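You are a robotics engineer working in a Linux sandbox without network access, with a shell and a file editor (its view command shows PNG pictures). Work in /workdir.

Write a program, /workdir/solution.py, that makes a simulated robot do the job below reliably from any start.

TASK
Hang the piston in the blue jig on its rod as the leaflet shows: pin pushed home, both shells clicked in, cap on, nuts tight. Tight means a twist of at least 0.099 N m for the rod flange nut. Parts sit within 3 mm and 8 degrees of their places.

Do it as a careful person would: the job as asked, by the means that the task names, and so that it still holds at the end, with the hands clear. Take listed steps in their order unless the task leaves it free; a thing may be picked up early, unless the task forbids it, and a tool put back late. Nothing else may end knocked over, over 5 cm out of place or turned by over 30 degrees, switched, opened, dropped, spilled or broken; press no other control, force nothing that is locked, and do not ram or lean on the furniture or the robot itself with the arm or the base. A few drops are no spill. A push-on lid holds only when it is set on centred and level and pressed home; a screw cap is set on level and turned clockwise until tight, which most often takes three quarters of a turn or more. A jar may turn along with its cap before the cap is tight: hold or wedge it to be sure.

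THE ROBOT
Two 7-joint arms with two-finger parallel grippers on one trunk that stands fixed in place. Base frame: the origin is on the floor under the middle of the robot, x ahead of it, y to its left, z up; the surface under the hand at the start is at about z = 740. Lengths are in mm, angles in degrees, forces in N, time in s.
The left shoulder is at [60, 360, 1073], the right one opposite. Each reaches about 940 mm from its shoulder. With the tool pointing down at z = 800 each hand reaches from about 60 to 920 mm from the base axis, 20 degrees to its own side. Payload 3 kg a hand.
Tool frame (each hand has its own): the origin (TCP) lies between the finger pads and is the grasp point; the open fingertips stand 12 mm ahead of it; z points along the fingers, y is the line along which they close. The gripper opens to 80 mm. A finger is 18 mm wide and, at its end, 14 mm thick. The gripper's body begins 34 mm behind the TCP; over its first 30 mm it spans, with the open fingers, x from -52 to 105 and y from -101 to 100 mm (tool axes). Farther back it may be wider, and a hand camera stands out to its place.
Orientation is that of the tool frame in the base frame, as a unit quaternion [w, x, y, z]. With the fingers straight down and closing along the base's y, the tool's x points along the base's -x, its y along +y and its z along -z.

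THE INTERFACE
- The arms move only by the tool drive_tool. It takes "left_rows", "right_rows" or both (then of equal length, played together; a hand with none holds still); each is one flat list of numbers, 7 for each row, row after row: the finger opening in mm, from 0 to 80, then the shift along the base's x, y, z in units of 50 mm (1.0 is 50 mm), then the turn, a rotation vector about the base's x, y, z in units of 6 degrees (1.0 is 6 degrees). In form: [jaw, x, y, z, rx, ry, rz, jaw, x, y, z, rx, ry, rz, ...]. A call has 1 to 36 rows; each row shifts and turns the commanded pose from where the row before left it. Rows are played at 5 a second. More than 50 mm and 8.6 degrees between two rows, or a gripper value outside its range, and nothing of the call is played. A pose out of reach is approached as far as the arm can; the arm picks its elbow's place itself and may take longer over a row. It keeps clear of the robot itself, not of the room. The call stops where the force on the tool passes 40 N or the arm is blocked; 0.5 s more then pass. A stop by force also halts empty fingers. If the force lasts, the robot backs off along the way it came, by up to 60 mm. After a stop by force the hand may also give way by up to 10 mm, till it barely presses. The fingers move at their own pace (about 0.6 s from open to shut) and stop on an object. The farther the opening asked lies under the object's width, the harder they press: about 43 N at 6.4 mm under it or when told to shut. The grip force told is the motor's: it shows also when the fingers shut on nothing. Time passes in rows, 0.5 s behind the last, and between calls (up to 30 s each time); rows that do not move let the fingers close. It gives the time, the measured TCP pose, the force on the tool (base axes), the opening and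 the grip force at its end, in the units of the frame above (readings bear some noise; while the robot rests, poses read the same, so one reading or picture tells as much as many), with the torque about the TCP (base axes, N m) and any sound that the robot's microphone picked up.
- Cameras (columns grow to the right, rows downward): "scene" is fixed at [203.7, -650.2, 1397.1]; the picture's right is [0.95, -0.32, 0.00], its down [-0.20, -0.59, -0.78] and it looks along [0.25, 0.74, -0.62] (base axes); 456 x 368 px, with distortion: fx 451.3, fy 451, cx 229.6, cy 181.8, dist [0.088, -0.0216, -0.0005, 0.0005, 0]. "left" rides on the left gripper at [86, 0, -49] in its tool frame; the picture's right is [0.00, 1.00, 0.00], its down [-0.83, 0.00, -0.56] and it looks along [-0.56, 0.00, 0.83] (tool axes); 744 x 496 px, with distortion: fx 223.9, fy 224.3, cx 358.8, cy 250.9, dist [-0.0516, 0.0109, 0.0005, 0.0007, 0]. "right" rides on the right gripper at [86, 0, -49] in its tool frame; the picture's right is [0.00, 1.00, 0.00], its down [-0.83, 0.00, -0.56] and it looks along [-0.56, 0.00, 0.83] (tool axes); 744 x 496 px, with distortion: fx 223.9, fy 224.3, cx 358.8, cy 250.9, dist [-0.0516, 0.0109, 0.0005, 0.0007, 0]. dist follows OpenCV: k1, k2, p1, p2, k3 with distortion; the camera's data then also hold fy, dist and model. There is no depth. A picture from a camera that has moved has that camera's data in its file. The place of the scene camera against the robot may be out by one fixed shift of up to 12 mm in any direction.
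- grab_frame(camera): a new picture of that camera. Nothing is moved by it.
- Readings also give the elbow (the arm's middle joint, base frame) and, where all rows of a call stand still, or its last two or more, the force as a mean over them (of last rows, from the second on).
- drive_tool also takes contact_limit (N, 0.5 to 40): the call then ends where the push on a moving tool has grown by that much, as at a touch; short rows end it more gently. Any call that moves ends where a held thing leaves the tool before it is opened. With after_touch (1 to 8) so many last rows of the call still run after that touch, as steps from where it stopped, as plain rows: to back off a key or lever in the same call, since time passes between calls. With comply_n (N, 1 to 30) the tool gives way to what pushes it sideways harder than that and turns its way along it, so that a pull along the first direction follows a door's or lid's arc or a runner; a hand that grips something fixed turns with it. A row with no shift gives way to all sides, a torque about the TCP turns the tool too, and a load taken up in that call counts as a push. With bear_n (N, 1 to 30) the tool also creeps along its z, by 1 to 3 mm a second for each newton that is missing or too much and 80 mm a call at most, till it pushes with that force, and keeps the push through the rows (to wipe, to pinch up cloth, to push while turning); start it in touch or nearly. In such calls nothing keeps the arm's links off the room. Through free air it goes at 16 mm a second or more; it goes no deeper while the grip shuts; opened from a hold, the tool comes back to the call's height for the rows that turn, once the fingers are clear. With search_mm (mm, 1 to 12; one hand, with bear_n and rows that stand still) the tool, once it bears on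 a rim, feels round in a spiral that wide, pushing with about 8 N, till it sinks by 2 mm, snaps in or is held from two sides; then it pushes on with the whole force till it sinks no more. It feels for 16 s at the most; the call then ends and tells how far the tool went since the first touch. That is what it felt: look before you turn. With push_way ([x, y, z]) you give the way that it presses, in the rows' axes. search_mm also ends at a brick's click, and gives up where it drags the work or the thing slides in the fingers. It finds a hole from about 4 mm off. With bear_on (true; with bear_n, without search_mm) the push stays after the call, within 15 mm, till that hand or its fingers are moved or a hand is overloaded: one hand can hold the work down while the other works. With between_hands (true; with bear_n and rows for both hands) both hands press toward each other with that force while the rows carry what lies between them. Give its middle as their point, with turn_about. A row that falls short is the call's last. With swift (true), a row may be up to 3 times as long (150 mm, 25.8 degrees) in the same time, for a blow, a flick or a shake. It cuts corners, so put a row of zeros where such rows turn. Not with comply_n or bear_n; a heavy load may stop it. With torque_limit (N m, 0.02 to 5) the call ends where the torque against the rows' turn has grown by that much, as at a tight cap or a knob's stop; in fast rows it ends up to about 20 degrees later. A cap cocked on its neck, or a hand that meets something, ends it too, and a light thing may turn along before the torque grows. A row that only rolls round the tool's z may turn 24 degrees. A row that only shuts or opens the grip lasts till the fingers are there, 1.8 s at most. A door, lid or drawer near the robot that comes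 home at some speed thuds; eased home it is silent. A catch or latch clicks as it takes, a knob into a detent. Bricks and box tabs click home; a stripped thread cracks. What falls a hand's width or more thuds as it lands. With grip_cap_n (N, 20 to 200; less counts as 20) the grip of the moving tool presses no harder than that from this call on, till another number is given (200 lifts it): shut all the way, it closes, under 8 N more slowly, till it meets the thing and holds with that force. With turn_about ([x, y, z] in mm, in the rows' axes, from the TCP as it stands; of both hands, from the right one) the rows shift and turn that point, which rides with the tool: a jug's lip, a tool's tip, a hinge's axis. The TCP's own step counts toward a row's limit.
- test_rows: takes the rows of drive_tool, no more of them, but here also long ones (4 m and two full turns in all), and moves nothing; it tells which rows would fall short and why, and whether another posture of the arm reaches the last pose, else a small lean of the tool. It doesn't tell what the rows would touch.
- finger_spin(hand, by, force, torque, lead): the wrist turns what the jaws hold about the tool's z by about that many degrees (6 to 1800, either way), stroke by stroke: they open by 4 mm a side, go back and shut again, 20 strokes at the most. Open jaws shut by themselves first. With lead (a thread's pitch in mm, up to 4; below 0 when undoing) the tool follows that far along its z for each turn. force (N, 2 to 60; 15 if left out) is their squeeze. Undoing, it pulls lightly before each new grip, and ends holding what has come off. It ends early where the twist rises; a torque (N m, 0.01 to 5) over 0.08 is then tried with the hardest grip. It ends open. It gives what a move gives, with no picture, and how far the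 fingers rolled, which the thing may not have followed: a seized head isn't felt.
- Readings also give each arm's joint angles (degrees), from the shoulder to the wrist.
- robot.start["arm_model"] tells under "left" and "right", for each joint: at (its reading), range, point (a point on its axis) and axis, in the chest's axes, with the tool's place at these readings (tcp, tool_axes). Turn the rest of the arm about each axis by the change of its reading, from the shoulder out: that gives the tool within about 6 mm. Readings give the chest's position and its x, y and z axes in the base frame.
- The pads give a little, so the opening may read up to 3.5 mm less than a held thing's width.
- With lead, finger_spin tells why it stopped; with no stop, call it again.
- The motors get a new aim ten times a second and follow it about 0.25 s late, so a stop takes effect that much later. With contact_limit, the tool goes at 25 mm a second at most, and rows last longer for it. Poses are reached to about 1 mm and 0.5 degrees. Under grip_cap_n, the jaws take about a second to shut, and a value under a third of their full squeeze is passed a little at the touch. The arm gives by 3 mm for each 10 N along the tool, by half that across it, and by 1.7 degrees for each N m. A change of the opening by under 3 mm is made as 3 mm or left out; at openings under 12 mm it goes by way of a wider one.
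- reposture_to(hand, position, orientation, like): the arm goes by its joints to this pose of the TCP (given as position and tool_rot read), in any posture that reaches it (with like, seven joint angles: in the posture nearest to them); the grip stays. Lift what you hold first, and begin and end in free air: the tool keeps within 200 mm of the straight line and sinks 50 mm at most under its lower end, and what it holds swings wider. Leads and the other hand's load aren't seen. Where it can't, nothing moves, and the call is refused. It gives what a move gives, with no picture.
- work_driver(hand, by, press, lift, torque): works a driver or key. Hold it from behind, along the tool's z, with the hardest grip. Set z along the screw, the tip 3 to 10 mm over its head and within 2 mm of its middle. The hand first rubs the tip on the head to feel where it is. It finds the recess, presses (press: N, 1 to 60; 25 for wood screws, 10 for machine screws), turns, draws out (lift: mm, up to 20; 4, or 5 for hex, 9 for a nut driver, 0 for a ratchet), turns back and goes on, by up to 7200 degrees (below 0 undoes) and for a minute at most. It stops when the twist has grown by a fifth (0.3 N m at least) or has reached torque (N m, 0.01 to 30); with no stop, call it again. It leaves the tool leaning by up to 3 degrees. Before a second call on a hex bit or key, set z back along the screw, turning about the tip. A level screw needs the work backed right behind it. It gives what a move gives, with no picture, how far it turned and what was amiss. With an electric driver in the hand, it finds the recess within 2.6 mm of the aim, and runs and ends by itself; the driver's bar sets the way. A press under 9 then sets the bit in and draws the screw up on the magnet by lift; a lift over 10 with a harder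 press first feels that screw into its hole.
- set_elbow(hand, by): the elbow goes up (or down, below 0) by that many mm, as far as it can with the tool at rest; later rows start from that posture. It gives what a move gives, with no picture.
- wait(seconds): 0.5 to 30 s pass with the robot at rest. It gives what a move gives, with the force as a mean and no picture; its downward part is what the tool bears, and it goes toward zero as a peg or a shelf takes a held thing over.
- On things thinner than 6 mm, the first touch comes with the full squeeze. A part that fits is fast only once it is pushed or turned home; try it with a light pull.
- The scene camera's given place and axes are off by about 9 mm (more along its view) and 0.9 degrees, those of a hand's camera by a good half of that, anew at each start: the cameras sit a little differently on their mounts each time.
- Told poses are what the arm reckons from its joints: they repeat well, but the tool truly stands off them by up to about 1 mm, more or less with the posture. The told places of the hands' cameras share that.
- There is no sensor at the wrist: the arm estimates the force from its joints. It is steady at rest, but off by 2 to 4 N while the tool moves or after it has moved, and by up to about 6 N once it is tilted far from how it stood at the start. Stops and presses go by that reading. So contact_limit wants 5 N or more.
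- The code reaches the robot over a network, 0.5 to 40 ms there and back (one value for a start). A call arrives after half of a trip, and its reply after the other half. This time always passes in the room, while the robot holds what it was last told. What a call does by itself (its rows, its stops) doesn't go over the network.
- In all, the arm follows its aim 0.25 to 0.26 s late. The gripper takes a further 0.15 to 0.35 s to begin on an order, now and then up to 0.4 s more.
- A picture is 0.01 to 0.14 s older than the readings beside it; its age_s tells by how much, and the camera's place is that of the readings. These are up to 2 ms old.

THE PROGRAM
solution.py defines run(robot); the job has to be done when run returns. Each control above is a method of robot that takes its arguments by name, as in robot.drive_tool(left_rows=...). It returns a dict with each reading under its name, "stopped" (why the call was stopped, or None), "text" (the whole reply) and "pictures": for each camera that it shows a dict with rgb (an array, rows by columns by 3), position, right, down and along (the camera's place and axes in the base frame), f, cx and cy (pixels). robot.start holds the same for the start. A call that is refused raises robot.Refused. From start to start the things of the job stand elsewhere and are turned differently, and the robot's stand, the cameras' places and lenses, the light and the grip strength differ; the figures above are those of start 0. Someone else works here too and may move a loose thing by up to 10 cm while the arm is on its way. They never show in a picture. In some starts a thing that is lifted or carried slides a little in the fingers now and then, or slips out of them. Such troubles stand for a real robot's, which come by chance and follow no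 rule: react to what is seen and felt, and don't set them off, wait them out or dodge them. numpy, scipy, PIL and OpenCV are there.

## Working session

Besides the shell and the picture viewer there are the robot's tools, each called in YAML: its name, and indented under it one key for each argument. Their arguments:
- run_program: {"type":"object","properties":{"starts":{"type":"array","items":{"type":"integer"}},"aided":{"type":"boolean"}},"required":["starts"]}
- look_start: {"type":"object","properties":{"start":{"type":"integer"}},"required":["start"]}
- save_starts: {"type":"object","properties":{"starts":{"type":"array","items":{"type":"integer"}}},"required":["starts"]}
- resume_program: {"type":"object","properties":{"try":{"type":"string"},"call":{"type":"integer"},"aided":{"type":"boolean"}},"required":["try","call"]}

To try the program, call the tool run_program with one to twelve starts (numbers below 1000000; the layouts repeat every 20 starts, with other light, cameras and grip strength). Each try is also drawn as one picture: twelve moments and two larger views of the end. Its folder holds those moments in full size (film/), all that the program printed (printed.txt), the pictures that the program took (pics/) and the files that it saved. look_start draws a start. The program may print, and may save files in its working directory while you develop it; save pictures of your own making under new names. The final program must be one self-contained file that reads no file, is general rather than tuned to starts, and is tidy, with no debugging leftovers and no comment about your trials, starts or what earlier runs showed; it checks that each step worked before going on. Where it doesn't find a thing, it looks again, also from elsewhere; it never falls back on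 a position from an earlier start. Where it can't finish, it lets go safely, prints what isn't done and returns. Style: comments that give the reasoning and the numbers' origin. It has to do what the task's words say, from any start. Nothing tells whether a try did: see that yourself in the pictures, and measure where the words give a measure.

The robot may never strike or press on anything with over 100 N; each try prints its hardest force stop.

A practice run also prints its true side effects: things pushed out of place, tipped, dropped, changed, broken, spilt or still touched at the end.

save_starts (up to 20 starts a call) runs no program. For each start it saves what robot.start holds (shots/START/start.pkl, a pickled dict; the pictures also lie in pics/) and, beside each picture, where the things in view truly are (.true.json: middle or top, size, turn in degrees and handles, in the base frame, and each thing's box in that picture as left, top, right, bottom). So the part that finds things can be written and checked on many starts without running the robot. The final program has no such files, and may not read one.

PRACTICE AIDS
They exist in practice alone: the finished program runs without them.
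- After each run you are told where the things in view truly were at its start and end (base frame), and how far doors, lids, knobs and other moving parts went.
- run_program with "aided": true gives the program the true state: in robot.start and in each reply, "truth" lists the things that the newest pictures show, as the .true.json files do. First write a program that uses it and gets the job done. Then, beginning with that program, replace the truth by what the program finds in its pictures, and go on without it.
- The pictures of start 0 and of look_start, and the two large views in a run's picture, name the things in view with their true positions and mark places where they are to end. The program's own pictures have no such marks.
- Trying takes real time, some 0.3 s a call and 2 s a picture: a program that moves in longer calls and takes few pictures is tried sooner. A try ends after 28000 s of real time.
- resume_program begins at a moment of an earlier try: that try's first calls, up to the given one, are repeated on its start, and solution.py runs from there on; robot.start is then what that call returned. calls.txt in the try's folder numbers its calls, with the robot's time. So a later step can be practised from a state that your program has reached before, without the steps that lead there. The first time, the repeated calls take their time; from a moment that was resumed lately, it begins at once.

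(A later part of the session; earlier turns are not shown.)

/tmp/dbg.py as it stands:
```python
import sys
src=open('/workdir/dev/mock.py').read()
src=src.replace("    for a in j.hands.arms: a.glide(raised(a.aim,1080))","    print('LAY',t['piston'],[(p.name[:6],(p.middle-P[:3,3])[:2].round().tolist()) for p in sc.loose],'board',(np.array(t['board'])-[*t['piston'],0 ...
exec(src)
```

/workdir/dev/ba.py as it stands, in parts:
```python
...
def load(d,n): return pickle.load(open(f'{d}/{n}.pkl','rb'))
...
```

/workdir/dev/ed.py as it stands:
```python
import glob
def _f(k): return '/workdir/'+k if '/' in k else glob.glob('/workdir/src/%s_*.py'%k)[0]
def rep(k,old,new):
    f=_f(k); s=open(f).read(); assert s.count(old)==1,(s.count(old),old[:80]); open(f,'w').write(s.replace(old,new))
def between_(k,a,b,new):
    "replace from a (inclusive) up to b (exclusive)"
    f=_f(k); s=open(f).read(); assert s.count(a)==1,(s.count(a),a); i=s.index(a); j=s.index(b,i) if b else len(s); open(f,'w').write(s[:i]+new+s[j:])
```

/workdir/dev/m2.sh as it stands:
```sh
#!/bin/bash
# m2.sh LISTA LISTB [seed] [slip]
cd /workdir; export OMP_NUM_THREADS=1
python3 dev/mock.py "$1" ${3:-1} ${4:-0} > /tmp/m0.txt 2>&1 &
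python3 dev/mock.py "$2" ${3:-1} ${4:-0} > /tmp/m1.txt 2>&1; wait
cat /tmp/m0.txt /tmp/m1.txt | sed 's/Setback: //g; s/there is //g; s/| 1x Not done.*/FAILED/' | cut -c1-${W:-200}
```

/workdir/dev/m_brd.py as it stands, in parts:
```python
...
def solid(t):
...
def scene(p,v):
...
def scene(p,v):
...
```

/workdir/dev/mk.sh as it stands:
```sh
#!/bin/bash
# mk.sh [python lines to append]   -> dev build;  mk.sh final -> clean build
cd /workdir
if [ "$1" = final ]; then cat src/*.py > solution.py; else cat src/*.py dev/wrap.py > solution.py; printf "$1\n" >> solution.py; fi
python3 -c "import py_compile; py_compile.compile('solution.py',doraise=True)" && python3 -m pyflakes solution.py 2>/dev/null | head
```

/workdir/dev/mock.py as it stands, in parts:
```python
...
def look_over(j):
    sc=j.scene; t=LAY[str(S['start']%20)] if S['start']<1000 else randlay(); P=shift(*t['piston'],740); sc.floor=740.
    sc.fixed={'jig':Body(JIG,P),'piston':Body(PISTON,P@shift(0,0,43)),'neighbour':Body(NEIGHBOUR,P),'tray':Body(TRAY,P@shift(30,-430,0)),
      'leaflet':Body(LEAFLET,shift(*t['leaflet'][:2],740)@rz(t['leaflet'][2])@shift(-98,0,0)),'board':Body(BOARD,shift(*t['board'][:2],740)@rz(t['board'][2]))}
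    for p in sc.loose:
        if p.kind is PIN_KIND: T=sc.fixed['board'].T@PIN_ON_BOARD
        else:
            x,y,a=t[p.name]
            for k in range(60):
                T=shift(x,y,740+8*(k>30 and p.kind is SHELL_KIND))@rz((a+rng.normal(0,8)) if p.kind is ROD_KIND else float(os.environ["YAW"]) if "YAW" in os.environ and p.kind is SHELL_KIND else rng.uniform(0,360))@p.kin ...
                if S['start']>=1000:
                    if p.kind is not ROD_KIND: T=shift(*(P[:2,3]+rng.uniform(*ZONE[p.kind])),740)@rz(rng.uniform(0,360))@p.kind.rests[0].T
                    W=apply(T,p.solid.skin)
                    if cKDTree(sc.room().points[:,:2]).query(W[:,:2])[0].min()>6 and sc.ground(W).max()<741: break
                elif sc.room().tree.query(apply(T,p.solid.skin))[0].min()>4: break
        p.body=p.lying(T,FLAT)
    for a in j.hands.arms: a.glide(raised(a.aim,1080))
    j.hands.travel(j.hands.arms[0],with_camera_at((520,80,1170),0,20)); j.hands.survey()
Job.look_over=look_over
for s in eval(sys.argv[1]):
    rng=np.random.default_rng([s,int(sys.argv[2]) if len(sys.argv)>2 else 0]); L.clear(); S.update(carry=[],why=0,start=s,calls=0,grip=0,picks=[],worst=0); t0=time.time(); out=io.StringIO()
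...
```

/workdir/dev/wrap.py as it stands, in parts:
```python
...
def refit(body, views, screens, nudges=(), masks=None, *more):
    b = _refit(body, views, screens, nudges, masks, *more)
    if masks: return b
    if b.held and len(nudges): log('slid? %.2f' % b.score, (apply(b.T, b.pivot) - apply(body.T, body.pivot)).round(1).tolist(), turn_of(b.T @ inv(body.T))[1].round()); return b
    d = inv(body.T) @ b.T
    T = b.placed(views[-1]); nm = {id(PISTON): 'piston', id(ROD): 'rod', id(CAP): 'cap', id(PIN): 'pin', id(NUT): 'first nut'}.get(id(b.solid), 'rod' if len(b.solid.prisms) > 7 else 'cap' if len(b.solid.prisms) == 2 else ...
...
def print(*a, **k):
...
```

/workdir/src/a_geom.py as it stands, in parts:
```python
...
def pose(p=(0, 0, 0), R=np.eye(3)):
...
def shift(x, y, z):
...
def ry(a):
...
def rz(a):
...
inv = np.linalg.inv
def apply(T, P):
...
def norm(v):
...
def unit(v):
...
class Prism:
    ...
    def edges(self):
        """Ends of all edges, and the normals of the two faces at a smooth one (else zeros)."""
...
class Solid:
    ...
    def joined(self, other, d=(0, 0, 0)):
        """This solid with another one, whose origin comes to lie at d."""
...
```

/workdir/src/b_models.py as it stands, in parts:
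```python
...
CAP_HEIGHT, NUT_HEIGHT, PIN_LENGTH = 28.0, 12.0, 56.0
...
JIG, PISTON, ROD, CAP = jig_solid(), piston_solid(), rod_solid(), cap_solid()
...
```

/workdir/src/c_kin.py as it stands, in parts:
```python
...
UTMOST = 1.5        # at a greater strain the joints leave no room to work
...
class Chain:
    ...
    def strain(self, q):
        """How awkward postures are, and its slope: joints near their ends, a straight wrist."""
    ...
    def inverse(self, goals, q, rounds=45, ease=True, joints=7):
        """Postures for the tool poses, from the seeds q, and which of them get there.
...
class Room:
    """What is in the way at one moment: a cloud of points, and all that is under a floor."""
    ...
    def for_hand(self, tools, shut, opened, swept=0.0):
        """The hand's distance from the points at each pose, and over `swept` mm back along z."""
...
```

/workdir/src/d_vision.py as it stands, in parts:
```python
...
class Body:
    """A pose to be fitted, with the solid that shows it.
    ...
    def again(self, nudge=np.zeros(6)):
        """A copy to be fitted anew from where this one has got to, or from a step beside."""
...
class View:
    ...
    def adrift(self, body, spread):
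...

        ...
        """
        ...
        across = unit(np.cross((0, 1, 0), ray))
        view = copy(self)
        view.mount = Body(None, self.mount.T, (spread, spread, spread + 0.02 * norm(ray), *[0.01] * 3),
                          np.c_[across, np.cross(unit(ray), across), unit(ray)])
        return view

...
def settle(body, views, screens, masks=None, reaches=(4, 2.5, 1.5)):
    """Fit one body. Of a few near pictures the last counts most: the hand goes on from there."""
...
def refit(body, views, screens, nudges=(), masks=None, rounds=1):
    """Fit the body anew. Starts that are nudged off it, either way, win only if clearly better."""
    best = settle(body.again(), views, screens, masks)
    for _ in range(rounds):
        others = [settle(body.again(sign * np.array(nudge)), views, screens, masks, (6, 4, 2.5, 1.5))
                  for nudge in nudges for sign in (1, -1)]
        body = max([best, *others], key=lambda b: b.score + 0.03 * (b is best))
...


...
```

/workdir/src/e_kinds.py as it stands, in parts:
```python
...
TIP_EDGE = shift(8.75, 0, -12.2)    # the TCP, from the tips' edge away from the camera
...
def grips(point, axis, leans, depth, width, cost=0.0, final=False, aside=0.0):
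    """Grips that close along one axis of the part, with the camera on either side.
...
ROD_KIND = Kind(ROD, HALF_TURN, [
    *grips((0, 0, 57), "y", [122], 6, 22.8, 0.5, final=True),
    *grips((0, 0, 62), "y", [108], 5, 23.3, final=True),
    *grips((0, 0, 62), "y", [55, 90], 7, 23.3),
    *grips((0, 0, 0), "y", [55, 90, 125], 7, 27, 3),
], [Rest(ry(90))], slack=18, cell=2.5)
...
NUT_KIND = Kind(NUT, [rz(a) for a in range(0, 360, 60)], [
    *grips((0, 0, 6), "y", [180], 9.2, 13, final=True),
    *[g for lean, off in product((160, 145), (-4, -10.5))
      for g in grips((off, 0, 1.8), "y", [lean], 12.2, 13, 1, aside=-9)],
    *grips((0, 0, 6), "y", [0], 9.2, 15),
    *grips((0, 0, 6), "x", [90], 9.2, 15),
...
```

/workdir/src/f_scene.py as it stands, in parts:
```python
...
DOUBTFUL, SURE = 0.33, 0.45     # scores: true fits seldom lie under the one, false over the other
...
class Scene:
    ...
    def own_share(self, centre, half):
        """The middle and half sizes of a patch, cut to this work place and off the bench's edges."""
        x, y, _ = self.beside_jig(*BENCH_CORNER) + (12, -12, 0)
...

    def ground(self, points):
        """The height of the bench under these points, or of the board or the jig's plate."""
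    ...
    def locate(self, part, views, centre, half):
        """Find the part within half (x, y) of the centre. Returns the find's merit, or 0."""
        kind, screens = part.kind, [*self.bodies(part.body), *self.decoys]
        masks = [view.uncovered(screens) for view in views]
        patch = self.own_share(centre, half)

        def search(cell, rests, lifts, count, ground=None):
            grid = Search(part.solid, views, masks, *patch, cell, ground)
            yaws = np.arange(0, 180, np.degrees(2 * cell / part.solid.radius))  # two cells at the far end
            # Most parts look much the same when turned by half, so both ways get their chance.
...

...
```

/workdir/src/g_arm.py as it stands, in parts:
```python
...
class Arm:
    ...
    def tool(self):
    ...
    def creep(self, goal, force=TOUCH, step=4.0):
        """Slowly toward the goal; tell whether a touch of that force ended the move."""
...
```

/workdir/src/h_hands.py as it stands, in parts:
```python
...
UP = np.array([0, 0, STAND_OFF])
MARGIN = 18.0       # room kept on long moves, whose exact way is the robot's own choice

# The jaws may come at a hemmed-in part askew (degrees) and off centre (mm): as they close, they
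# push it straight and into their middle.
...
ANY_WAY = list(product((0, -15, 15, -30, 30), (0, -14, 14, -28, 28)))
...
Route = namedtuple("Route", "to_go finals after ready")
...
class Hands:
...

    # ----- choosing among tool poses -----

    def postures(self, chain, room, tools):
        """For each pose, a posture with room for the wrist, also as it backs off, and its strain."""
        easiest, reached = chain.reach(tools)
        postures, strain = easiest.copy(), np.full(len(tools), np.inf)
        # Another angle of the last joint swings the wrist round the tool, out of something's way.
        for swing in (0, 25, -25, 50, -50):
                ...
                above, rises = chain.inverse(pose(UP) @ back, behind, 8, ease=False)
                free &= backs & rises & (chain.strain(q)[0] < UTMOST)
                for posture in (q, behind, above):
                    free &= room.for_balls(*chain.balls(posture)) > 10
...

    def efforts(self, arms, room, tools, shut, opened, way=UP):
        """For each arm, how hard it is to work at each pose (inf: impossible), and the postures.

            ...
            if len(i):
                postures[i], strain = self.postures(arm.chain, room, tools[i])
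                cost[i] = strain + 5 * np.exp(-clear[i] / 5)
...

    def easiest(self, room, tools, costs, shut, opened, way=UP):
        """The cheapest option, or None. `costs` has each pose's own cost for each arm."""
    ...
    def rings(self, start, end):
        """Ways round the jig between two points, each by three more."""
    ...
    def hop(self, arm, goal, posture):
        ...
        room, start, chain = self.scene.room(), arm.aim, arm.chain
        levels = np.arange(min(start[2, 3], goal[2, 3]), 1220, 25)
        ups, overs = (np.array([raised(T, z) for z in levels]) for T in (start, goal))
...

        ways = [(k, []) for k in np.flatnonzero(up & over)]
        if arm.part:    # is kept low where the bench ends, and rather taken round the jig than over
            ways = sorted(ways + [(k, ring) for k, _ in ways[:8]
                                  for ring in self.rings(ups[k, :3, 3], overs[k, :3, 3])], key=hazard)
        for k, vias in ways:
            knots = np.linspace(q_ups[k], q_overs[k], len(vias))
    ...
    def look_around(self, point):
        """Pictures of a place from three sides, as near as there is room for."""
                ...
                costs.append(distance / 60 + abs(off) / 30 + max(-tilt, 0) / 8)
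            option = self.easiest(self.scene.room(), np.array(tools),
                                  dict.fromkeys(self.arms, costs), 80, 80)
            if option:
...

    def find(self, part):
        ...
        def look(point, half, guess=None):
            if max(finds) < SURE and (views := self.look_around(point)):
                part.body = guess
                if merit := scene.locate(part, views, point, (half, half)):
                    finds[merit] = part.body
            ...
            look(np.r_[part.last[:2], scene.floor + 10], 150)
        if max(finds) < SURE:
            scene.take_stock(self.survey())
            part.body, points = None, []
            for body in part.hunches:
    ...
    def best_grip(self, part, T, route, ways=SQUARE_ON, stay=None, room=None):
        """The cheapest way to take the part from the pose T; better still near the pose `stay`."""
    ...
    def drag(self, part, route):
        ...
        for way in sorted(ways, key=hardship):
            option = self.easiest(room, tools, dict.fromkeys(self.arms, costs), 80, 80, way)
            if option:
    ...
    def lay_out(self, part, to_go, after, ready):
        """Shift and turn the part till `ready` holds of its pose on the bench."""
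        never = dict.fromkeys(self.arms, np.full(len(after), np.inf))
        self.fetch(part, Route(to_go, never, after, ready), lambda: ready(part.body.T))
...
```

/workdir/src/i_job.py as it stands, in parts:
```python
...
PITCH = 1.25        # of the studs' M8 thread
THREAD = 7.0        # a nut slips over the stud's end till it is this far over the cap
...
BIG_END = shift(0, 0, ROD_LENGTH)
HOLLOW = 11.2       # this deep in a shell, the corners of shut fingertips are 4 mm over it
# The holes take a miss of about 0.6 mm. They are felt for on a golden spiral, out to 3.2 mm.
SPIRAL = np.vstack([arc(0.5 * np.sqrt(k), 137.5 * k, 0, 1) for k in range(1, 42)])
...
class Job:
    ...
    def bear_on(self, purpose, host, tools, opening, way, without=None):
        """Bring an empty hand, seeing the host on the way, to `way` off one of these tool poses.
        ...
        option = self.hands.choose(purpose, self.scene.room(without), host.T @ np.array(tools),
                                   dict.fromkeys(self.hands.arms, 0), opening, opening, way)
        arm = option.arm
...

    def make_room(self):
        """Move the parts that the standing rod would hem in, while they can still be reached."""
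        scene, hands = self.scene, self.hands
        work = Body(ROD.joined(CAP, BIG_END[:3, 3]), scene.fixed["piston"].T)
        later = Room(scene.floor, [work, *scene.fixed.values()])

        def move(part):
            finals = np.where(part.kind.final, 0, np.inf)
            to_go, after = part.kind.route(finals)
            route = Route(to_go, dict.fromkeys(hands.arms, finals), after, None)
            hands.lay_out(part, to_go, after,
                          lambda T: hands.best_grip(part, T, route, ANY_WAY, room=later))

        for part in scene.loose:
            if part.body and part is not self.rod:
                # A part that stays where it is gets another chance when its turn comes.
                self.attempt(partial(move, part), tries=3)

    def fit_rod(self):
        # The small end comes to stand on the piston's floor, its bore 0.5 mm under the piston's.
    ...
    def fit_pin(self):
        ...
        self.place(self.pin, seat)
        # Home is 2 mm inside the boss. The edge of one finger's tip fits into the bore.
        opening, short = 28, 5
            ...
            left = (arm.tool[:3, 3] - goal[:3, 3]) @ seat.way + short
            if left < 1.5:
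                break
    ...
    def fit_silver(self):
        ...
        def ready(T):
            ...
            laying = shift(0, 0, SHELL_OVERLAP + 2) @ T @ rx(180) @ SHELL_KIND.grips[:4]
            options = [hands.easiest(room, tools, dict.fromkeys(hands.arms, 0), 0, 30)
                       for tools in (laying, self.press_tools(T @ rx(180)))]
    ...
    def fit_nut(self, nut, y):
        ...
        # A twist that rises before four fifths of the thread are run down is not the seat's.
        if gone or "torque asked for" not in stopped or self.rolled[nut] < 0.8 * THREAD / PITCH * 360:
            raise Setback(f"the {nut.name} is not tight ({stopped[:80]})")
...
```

```bash
cd /workdir; cat > /tmp/dbg2.py <<'EOF'
import sys
src=open('/tmp/dbg.py').read().replace("exec(src)","")
exec(src)
src=src.replace("for s in eval(sys.argv[1]):","""_run=Job.run
def jr(j):
    j.steps=j.steps[:2]; _run(j); h=j.hands; p=j.nuts[0]; T=p.body.T; tools=T@NUT_KIND.grips[NUT_KIND.final]
    for nm,room in (('all',j.scene.room(p.body)),('fixed',Room(740,list(j.scene.fixed.values()))),('noleaf',Room(740,[b for n,b in j.scene.fixed.items() if n!='leaflet'])),('none',Room(740,[]))):
        print(nm,room.for_hand(tools,13,29,45).round().tolist(),[e[0].round(1).tolist() for e in h.efforts(h.arms,room,tools,13,29).values()],file=sys.__stdout__)
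Job.run=jr
for s in eval(sys.argv[1]):""")
exec(src)
EOF
python3 /tmp/dbg2.py "[1006]" 1 2>&1 | cut -c1-330 | head
```

```text
LAY [ 450. -100.] [('rod', [-3.0, 144.0]), ('cap', [54.0, 233.0]), ('pin', [5.0, -134.0]), ('copper', [24.0, -306.0]), ('silver', [-130.0, -195.0]), ('first ', [106.0, -29.0]), ('second', [-92.0, 116.0])] board [   5. -174.    0.] leaflet [236.  44.  -3.]
all [-4.0, -4.0, -4.0, -4.0, -4.0, -4.0, -4.0, -4.0, -4.0, -4.0, -4.0, -4.0] [[inf, inf, inf, inf, inf, inf, inf, inf, inf, inf, inf, inf], [inf, inf, inf, inf, inf, inf, inf, inf, inf, inf, inf, inf]]
fixed [-4.0, -4.0, -4.0, -4.0, -4.0, -4.0, -4.0, -4.0, -4.0, -4.0, -4.0, -4.0] [[inf, inf, inf, inf, inf, inf, inf, inf, inf, inf, inf, inf], [inf, inf, inf, inf, inf, inf, inf, inf, inf, inf, inf, inf]]
noleaf [20.0, -4.0, -4.0, -4.0, -4.0, 22.0, -4.0, -4.0, 22.0, 20.0, -4.0, -4.0] [[0.1, inf, inf, inf, inf, 0.3, inf, inf, 0.3, 0.1, inf, inf], [0.2, inf, inf, inf, inf, 0.2, inf, inf, 0.2, 0.2, inf, inf]]
none [40.0, 40.0, 40.0, 40.0, 40.0, 40.0, 40.0, 40.0, 40.0, 40.0, 40.0, 40.0] [[0.0, 0.0, 0.0, 0.1, 1.0, 0.2, 0.1, 1.0, 0.2, 0.0, 0.0, 0.0], [0.1, 0.7, 0.2, 0.2, 0.1, 0.1, 0.2, 0.1, 0.1, 0.1, 0.7, 0.2]]
1006 calls 45 38s (early) (early) DRAG (early) (early) DRAG (early) (early) DRAG worst 0.1 | 3x Setback: there is no room to take the first nut
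      WHY first nut [106. -29.   6.] yaw [  -0.   -0. -165.] 48
```

```bash
cd /workdir; python3 - <<'EOF'
exec(open('/workdir/dev/ed.py').read())
rep('i','''# The holes take a miss''','''# The pin is home 2 mm inside the boss. With the jaws 28 mm open, the edge of one finger's tip fits
# into the bore. In these poses (in the piston's frame) it is still 5 mm short of home.
PUSH_OPENING, PUSH_SHORT = 28, 5
PUSHES = np.array([shift(-PIN_LENGTH / 2 - PUSH_SHORT, 0, 0) @ ry(lean) @ TIP_EDGE
                   @ shift(0, side * (PUSH_OPENING / 2 + 6.5), 0)
                   for lean in (153, 148) for side in (1, -1)])
# The holes take a miss''')
between_('i','''        # Home is 2 mm inside the boss.''','''            if left < 1.5:''','''        arm, goal, _ = self.bear_on("push the pin", piston, PUSHES, PUSH_OPENING, seat.way * 35,
                                    self.pin.body)
        for force in (12, 25):
            arm.creep(pose(-seat.way * (PUSH_SHORT + 6)) @ goal, force, step=2)
            left = (arm.tool[:3, 3] - goal[:3, 3]) @ seat.way + PUSH_SHORT
''')
between_('i','''    def make_room(self):''','''        for part in scene.loose:''','''    def make_room(self):
        """Move the parts that the standing rod would hem in, or that bar the way to the pin."""
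        scene, hands = self.scene, self.hands
        fixed, piston = list(scene.fixed.values()), scene.fixed["piston"]
        later = Room(scene.floor, [Body(ROD.joined(CAP, BIG_END[:3, 3]), piston.T), *fixed])

        def move(part):
            def ready(T):
                room = Room(scene.floor, [Body(part.solid, T), *fixed])
                return hands.best_grip(part, T, route, ANY_WAY, room=later) and hands.easiest(
                    room, piston.T @ PUSHES, hands.either(), PUSH_OPENING, PUSH_OPENING,
                    np.array([-35, 0, 0]))

            finals = np.where(part.kind.final, 0, np.inf)
            to_go, after = part.kind.route(finals)
            route = Route(to_go, hands.either(finals), after, None)
            hands.lay_out(part, to_go, after, ready)

''')
rep('h','''    # ----- choosing among tool poses -----

''','''    # ----- choosing among tool poses -----

    def either(self, costs=0):
        """The same costs for both arms."""
        return dict.fromkeys(self.arms, costs)

''')
rep('h','''            option = self.easiest(self.scene.room(), np.array(tools),
                                  dict.fromkeys(self.arms, costs), 80, 80)''','''            option = self.easiest(self.scene.room(), np.array(tools), self.either(costs), 80, 80)''')
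rep('h','dict.fromkeys(self.arms, costs), 80, 80, way)','self.either(costs), 80, 80, way)')
rep('h','never = dict.fromkeys(self.arms, np.full(len(after), np.inf))','never = self.either(np.full(len(after), np.inf))')
rep('i','dict.fromkeys(self.hands.arms, 0), opening, opening, way)','self.hands.either(), opening, opening, way)')
rep('i','dict.fromkeys(hands.arms, 0), 0, 30)','hands.either(), 0, 30)')
EOF
grep -n "fromkeys" src/*.py; sed -i 's/for l in \[l for l in L if l.startswith((.HOPFAIL.,.SHORT.,.REPOST.))\]\[:3\]+/for l in [l for l in L if l.startswith(("HOPFAIL","SHORT","REPOST"))][:3*("Not done" in out.getvalue())]+("Not done" in out.getvalue())*/' dev/mock.py; W=200 timeout 575 dev/m2.sh "[1001,1005,*range(1024,1034)]" "[1012,1018,*range(1034,1044)]" 1 0 2>&1 | tail -40
```

```text
src/h_hands.py:41:        return dict.fromkeys(self.arms, costs)
src/i_job.py:70:        self.rolled = dict.fromkeys(self.nuts, 0.0)     # how far each nut has been turned
```

```bash
cd /workdir; cat /tmp/m0.txt /tmp/m1.txt | sed 's/Setback: //g; s/there is //g; s/| 1x Not done.*/FAILED/' | cut -c1-200; pgrep -fa mock
```

```text
1001 calls 415 59s (early) (early) DRAG rr pr cr cr sr sl cl cl fr* fr sr worst 1.6 | 
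1005 calls 444 69s cr (early) (early) DRAG rl pr cr cr cr cr sr sl sl cl cl fl sl worst 1.5 | 
1024 calls 319 166s (early) (early) DRAG (early) (early) DRAG (early) (early) DRAG rl pr cr cr DRAG DRAG DRAG worst 1.0 | 6x no room to take the silver shell FAILED
      WHY silver shell [113. -18.   9.] yaw [-31.  86.  31.] 28
1025 calls 363 137s (early) (early) DRAG (early) (early) DRAG (early) (early) DRAG rl* pl cl cl cl DRAG DRAG DRAG worst 1.1 | 6x no room to take the silver shell FAILED
      WHY silver shell [105. -55.   9.] yaw [ 110.   30. -110.] 28
1026 calls 414 39s rr* pr cr cr cr sl sl sl cl cl fl* sr sr worst 1.8 | 1x the right arm fell short
1027 calls 356 27s rl pr pr cr cr sr sl cl cl fl sl worst 1.1 | 
1012 calls 414 37s (early) (early) pr rl pr cr cr sr sr cr cl fr sl sr worst 1.6 | 
1018 calls 409 35s rl rl pr pr cr cr cr sr sr cr cl fr sr worst 1.7 | 
1034 calls 365 32s rl rl pl cl cl sr* sl cl cl fl sl worst 1.3 | 
1035 calls 419 47s (early) (early) DRAG rr pr pr cl cl cr sr sr sr cr cr fr sr worst 1.0 | 
1036 calls 388 36s rr* pr cr cr cr sr* sl sl cl cl fl sr worst 1.1 | 
1037 calls 393 24s rl* pl pl cr cr sr sl cl* cl fl sr worst 1.5 | 
1038 calls 414 45s (early) (early) sl* rl pr cr cr cr sr* sr sl cl* cl fl sl worst 1.8 | 
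1039 calls 363 34s rl rl pr cr cr sl sl cl cl fl sr worst 1.3 | 
1040 calls 438 46s (early) (early) DRAG rr pr pr cr cr cr sr sr sl cl cl fl sl worst 1.7 | 
1041 calls 397 38s rl pr pl cr cr sr sr sr cr cl fr* sr worst 1.2 | 
1042 calls 374 45s (early) (early) sr* rr pr cr cr sr sr sr cl cl fl sl worst 1.3 | 
1043 calls 399 40s (early) (early) DRAG rl pl cr cr cr sr sr cr cr fr sr worst 1.7 | 
```

```bash
cd /workdir; cat > /tmp/t.py <<'EOF'
exec(open('/workdir/dev/common.py').read())
L=json.load(open('/workdir/dev/layouts.json'))
for s,t in L.items():
    F=shift(*t['leaflet'][:2],740)@rz(t['leaflet'][2])@shift(-98,0,0); P=np.array(t['piston'])
    o=[(k[:3],(np.array(t[k][:2])-P).astype(int).tolist(),int(-apply(inv(F),(*t[k][:2],740))[0])) for k in ['cap','copper shell','silver shell','first nut','second nut'] if t[k][0]-P[0]>50]
    print(s,P,'foot',int(-apply(inv(F),(*P,740))[0]),o)
EOF
python3 /tmp/t.py; python3 /tmp/dbg2.py "[1024]" 1 2>&1 | cut -c1-330 | head -1;  python3 /tmp/dbg2.py "[1025]" 1 2>&1 | cut -c1-330 | head -1
```

```text
0 [500.   0.] foot 200 [('cap', [93, 78], 97), ('cop', [70, -300], 172)]
1 [650.  50.] foot 162 [('sec', [135, -168], 27)]
2 [450.  50.] foot 155 [('cap', [73, 119], 80), ('sil', [109, -144], 49)]
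3 [550. -50.] foot 163 [('cap', [141, 234], 51), ('sec', [70, -47], 87)]
4 [750.   0.] foot 162 []
5 [550.  50.] foot 196 [('cap', [80, 191], 102), ('fir', [116, -62], 84), ('sec', [64, 21], 130)]
6 [600. 100.] foot 157 []
7 [500.   0.] foot 184 [('cap', [104, 34], 77)]
8 [650.   0.] foot 162 [('fir', [89, 40], 73)]
9 [600.   0.] foot 162 [('cop', [97, -161], 65)]
10 [700.  50.] foot 162 [('sil', [79, -127], 83)]
11 [650.   0.] foot 221 [('cop', [168, -7], 53)]
12 [ 600. -100.] foot 118 [('fir', [139, -275], -52)]
13 [600.   0.] foot 162 [('cap', [66, 239], 96), ('cop', [67, -201], 95), ('sil', [65, -270], 97), ('fir', [91, -89], 71)]
14 [500.   0.] foot 162 [('cap', [85, 95], 80), ('sil', [95, -18], 66), ('fir', [68, -124], 89)]
15 [700.  50.] foot 162 []
16 [ 500. -100.] foot 171 [('cap', [86, 76], 68)]
17 [650.  50.] foot 164 [('cap', [94, 141], 70), ('cop', [119, -47], 45)]
18 [650.  50.] foot 170 [('cap', [98, 187], 85), ('sil', [110, 77], 65)]
19 [650. -50.] foot 162 [('cap', [55, 196], 107)]
LAY [750.   0.] [('rod', [10.0, 177.0]), ('cap', [-61.0, 108.0]), ('pin', [83.0, -169.0]), ('copper', [-97.0, -231.0]), ('silver', [113.0, -18.0]), ('first ', [-126.0, -4.0]), ('second', [-62.0, -156.0])] board [  66. -206.  -25.] leaflet [269.   1.   3.]
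LAY [750. 100.] [('rod', [13.0, 151.0]), ('cap', [-160.0, 73.0]), ('pin', [-45.0, -164.0]), ('copper', [-76.0, 64.0]), ('silver', [105.0, -55.0]), ('first ', [-103.0, 70.0]), ('second', [-142.0, -117.0])] board [ -41. -204.    5.] leaflet [246. -42. -14.]
```

```bash
cd /workdir; python3 - <<'EOF'
exec(open('/workdir/dev/ed.py').read())
rep('dev/mock.py',"and sc.ground(W).max()<741: break","and sc.ground(W).max()<741 and (T[0,3]<825 or p.kind is ROD_KIND): break")
# tidy: long lines, guards
rep('d','''        view = copy(self)
        view.mount = Body(None, self.mount.T, (spread, spread, spread + 0.02 * norm(ray), *[0.01] * 3),
                          np.c_[across, np.cross(unit(ray), across), unit(ray)])''','''        view, prior = copy(self), (spread, spread, spread + 0.02 * norm(ray), 0.01, 0.01, 0.01)
        view.mount = Body(None, self.mount.T, prior,
                          np.c_[across, np.cross(unit(ray), across), unit(ray)])''')
rep('d','''        others = [settle(body.again(sign * np.array(nudge)), views, screens, masks, (6, 4, 2.5, 1.5))
                  for nudge in nudges for sign in (1, -1)]''','''        starts = [body.again(sign * np.array(nudge)) for nudge in nudges for sign in (1, -1)]
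        others = [settle(start, views, screens, masks, (6, 4, 2.5, 1.5)) for start in starts]''')
rep('d','''    """Fit the body anew. Starts that are nudged off it, either way, win only if clearly better."""''','''    """Fit the body anew, also nudged off its pose either way, for so many rounds at most.

    A nudged fit wins only if it is clearly better.
    """''')
rep('d','starts = [body.again(sign','nudged = [body.again(sign')
rep('d','settle(start, views, screens, masks, (6, 4, 2.5, 1.5)) for start in starts]','settle(other, views, screens, masks, (6, 4, 2.5, 1.5)) for other in nudged]')
rep('f','''"""The middle and half sizes of a patch, cut to this work place and off the bench's edges."""''','''"""The middle and half sizes of a patch, cut to this work place, off the bench's edges."""''')
rep('f','''            yaws = np.arange(0, 180, np.degrees(2 * cell / part.solid.radius))  # two cells at the far end''','''            # From one turn to the next the part's far end moves by two cells.
            yaws = np.arange(0, 180, np.degrees(2 * cell / part.solid.radius))''')
rep('f','''Returns the find's merit, or 0."""
''','''Returns the find's merit, or 0."""
        if not views:
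            return 0.0
''')
rep('h','''"""For each pose, a posture with room for the wrist, also as it backs off, and its strain."""''','''"""For each pose, a posture with room for the wrist, also backing off, and its strain."""''')
rep('h','''        if arm.part:    # is kept low where the bench ends, and rather taken round the jig than over
            ways = sorted(ways + [(k, ring) for k, _ in ways[:8]
                                  for ring in self.rings(ups[k, :3, 3], overs[k, :3, 3])], key=hazard)''','''        if arm.part:    # is kept low where the bench ends, and rather taken round the jig than over
            ways += [(k, ring) for k, _ in ways[:8]
                     for ring in self.rings(ups[k, :3, 3], overs[k, :3, 3])]
            ways.sort(key=hazard)''')
rep('h','''        levels = np.arange(min(start[2, 3], goal[2, 3]), 1220, 25)''','''        levels = np.arange(min(start[2, 3], goal[2, 3], CEILING - 1), CEILING, 25)''')
rep('h','''MARGIN = 18.0       # room kept on long moves, whose exact way is the robot's own choice
''','''MARGIN = 18.0       # room kept on long moves, whose exact way is the robot's own choice
CEILING = 1220.0    # at this height the hand is over everything, with whatever it holds
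''')
rep('h','''            if max(finds) < SURE and (views := self.look_around(point)):
                part.body = guess
''','''            if max(finds) < SURE:
                views, part.body = self.look_around(point), guess
''')
rep('i','''        if gone or "torque asked for" not in stopped or self.rolled[nut] < 0.8 * THREAD / PITCH * 360:''','''        run_down = self.rolled[nut] * PITCH / 360 >= 0.8 * THREAD
        if gone or "torque asked for" not in stopped or not run_down:''')
EOF
awk 'length>100{print FILENAME":"FNR": "length}' src/*.py
cat > dev/unused.py <<'EOF'
import ast,re,glob,collections
src=''.join(open(f).read() for f in sorted(glob.glob('/workdir/src/*.py'))); t=ast.parse(src)
loads=collections.Counter(); defs=set()
for n in ast.walk(t):
    if isinstance(n,ast.Name): (loads.update([n.id]) if isinstance(n.ctx,ast.Load) else defs.add(n.id))
    elif isinstance(n,ast.Attribute): (loads.update([n.attr]) if isinstance(n.ctx,ast.Load) else defs.add(n.attr))
    elif isinstance(n,(ast.FunctionDef,ast.ClassDef)): defs.add(n.name)
    elif isinstance(n,ast.alias): defs.add(n.asname or n.name)
print('never read:',sorted(d for d in defs if not loads[d]))
for f in ast.walk(t):
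    if isinstance(f,ast.FunctionDef):
        L={n.id for n in ast.walk(f) if isinstance(n,ast.Name) and isinstance(n.ctx,ast.Load)}
        S={n.id for n in ast.walk(f) if isinstance(n,ast.Name) and isinstance(n.ctx,ast.Store)}|{a.arg for a in f.args.args}
        u=S-L-{'_','self'}
        if u: print(f.name,u)
import builtins
allS=defs|{a.arg for f in ast.walk(t) if isinstance(f,(ast.FunctionDef,ast.Lambda)) for a in [*f.args.args,*f.args.kwonlyargs,*filter(None,[f.args.vararg,f.args.kwarg])]}|set(dir(builtins))|{h.name for h in ast.walk(t) if isinstance(h,ast.ExceptHandler)}
print('undefined:',{n.id for n in ast.walk(t) if isinstance(n,ast.Name)}-allS)
EOF
python3 dev/unused.py;  W=200 timeout 570 dev/m2.sh "range(1050,1062)" "range(1062,1074)" 1 0 >/dev/null 2>&1;  cat /tmp/m0.txt /tmp/m1.txt | sed 's/Setback: //g; s/there is //g; s/| 1x Not done.*/FAILED/; s/(early) //g' | cut -c1-200
```

```text
never read: ['_', '__init__']
undefined: set()
1050 calls 354 36s rr pr pr cr cr sr sr cl cl fl sl worst 1.5 | 
1051 calls 487 66s DRAG rl rl pr cr cr cr sr sr cr cr fl* fr sr sl worst 1.3 | 
1052 calls 416 45s DRAG rl pl cr cr cr sr sl cl cl fr sr* worst 2.4 | 
1053 calls 357 38s rr pr cl* cl cl sl sl cl cl fr sr worst 1.5 | 
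1054 calls 47 28s DRAG worst 1.8 | 1x the right arm fell short | 8x no clear way for the right arm FAILED
      SHORT right [721, 119, 764] t0 y180 [  34.   86.    7.   32.   -7.   73. -143.]
      SHORT right [721, 119, 809] t0 y180 [  34.   76.    6.   32.   -6.   72. -143.]
      HOPFAIL right [710, 110, 816] t1 y-180 [  34.   76.    6.   32.   -6.   72. -143.] -> [680, 72, 913] t5 y-0 [30. 52.  6. 62. -2. 70. 35.]
      WHY first nut [70. 12.  6.] yaw [  0.   0. 121.] 48
1055 calls 382 38s rr pl cr cl cl sr* sr cr cl fl sl worst 1.4 | 
1056 calls 390 40s DRAG rl pr pr cr* cr sr sl cl cl fl* sl worst 1.2 | 
1057 calls 376 29s rr pr pr cr cr sl sl cr cr fr sr worst 1.1 | 
1058 calls 430 39s DRAG rl rl pl cr cr sr sr sr cl cl fr sr worst 1.2 | 
1059 calls 389 32s rr pr pr cr cr sr sr cr cl fl* fl sr worst 1.2 | 
1060 calls 448 38s cr rl rl pr pr cr cr cr sr sr sr cr cl fr sl worst 1.1 | 
1061 calls 405 35s rr* rr pr cr cr cr sr sr sr cr cr fr sr worst 1.4 | 
1062 calls 358 39s rr pr cl cl sr sr sr cr cr fr sr worst 1.8 | 1x the right arm fell short
1063 calls 408 47s rr pr pr cr cr cr cr* sr sr cr cr fr sl worst 1.2 | 
1064 calls 342 32s rr pr cr cr sr sr sr cr cr fl sl worst 1.2 | 
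1065 calls 420 47s cl rl* pl pl cl cl sr sr sr cl cl fr* sl worst 1.2 | 
1066 calls 398 39s rr pl cl cl cl cl* sr sr cr cl fl sr worst 1.2 | 
1067 calls 336 30s rr pr cr cr cr sr sr cr cl fl* sl worst 1.5 | 
1068 calls 342 33s rr pr cr cr cr sr sr cr cl fl sl* worst 1.5 | 
1069 calls 350 34s rl pl cl cl cl sl sl sl cl cr fr* sr worst 0.7 | 
1070 calls 430 44s rl rl pl cl cl cl sr sr sl cl cl fl* fr sl worst 1.6 | 
1071 calls 353 25s rl pr cr* cr sr sl cl cl fl sl worst 1.4 | 
1072 calls 366 34s DRAG rl pl cr* cr sr sr cr cl fr sr worst 1.4 | 
1073 calls 334 27s rr pr cr cr sr sr cr cl fl sl worst 2.2 | 
```

```bash
cd /workdir; python3 - <<'EOF'
exec(open('/workdir/dev/ed.py').read())
rep('h','def postures(self, chain, room, tools):','def postures(self, chain, room, tools, way):')
rep('h','''                free &= backs & rises & (chain.strain(q)[0] < UTMOST)
''','''                leaves = chain.inverse(pose(way * (1, 1, 0) + UP) @ tools[i], q, 8, ease=False)[1]
                free &= backs & rises & leaves & (chain.strain(q)[0] < UTMOST)
''')
rep('h','self.postures(arm.chain, room, tools[i])','self.postures(arm.chain, room, tools[i], way)')
EOF
W=200 timeout 570 dev/m2.sh "[1054,*range(0,10)]" "range(10,20)" 1 0 >/dev/null 2>&1;  cat /tmp/m0.txt /tmp/m1.txt | sed 's/Setback: //g; s/there is //g; s/| 1x Not done.*/FAILED/; s/(early) //g' | cut -c1-200
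```

```text
1054 calls 402 54s DRAG rl pr cr cr sr sr sr cl cl fl sl worst 1.4 | 
0 calls 391 38s rr pr pr cr cr cr cr sr sr sr cr cr fl sl worst 1.4 | 
1 calls 345 32s rl* pr cl cl sl* sl cl cl fl sr worst 1.0 | 
2 calls 369 36s rr rr pl cl cl sl sl cr* cl fl sl worst 1.5 | 
3 calls 369 41s rr pl cr cr sr sl cl cl fr fr sr* worst 1.2 | 
4 calls 370 34s rl pr cr cr cr sr* sr cr cl fr sl worst 1.1 | 
5 calls 380 44s rr pr pr cr* cr sr sl cl cl fr sl* sl worst 1.3 | 
6 calls 350 30s rl* pr cr cr sr sr sl cl cl fl sl worst 1.2 | 
7 calls 382 44s rr pr pr cr cr cr cl* sl* sl cl cl fl sl worst 1.5 | 
8 calls 385 65s fl rr pr cr cr cl sl sl sl cl cl fl sl worst 1.5 | 
9 calls 384 43s rr* rl pr cr cr cr sl* sl cr cr fr sr worst 1.3 | 
10 calls 371 33s rl rl pl cl cl sr sl cl cl fl sr worst 1.2 | 
11 calls 380 52s cr* rr pr cr cr cr sr sr sr cr cr fr sr worst 1.2 | 
12 calls 375 37s rr pr cr cr cr sr sr sr cr cr fr sr worst 1.4 | 
13 calls 369 39s rr pr cr cr cr sr sl cl cl fr sr worst 1.4 | 
14 calls 417 58s DRAG rr pl cl cl cl cl sl* sr sr cr cr fr sr worst 1.7 | 
15 calls 355 35s rl pr pr cr cr sr sr cr cl fl sr worst 1.1 | 
16 calls 367 42s rr pr cr cl cr* sr sr cr cr fl sl worst 1.9 | 
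17 calls 391 56s cr rr pr pr cr* cr sr sl cl cl fl sl* sl worst 1.0 | 
18 calls 376 38s rr pr cr cr cr sl* sl sl cl cl fl sl worst 1.3 | 
19 calls 371 45s rr pr pr cr cr sr sl cl cl fl sl sl worst 1.3 | 
```

```bash
cd /workdir; rm -rf dev/src_bak8; cp -r src dev/src_bak8; dev/mk.sh "TRIES=12"; cd /tmp/smoke && python3 t.py | head -2; python3 - <<'EOF'
import re
print(re.findall(r"_wrap\((\w+), (.{0,16})",open('/workdir/dev/wrap.py').read()))
EOF
grep -n "def refit" /workdir/dev/wrap.py
```

```text
0.4184605984996594
locate silver shell half (25, 25): [597.5, -158.4, 755.0] up [0.96, -0.19, -0.19] score 0.50 LEAN TRUE-est [0.5, 0.4, 0.0] tilt 100 yaw -145.0 (cpu 12s)
[('cls', 'name, after=None'), ('Scene', "'locate', _locat"), ('Scene', "'calibrate', lam"), ('Scene', "'find_fixtures',"), ('Hands', '_n, before=lambd'), ('Hands', "'pick', before=l"), ('Hands', "'approach', befo"), ('Hands', "'drag', before=l"), ('Hands', "'put_down', befo"), ('Hands', "'plan_drop', lam"), ('Hands', "'choose', lambda"), ('Hands', "'hop', lambda r,"), ('Job', '_n, before=lambd')]
67:def refit(body, views, screens, nudges=(), masks=None, *more):
```

```bash
cd /workdir; sed -i 's/def refit(body, views, screens, nudges=(), masks=None, \*more):/def refit(body, views, screens, nudges=(), masks=None, rounds=1):/; s/b = _refit(body, views, screens, nudges, masks, \*more)/b = _refit(body, views, screens, nudges, masks, rounds)/' dev/wrap.py; dev/mk.sh "TRIES=12"; grep -n "refit(" solution.py | cut -c1-140; cd /tmp/smoke && python3 t.py | head -1
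```

```text
798:def refit(body, views, screens, nudges=(), masks=None, rounds=1):
1340:            judge([(refit(body, views, screens, TUMBLES, masks, 4), -0.08) for body in best[:3]
1348:            body = refit(body, views, screens, NUDGES, masks)
1825:        slid = refit(loose, views, screens, slides + swings, rounds=3)
1826:        stayed = refit(body, views, screens)
2202:            host.T = pose(apply(refit(both, views, self.scene.bodies(host, jig)).T, bore), host.T)
2203:        found = refit(host, views, screens, NUDGES[:3] * loose)
2205:            turned = refit(host, views, screens, [(0, 0, 0, 0, 0, a) for a in (5, 10)])
2324:            rod = refit(rod, [arm.look()], self.scene.bodies(self.rod.body))
2563:def refit(body, views, screens, nudges=(), masks=None, rounds=1):
2564:    b = _refit(body, views, screens, nudges, masks, rounds)
0.4184605984996594
```

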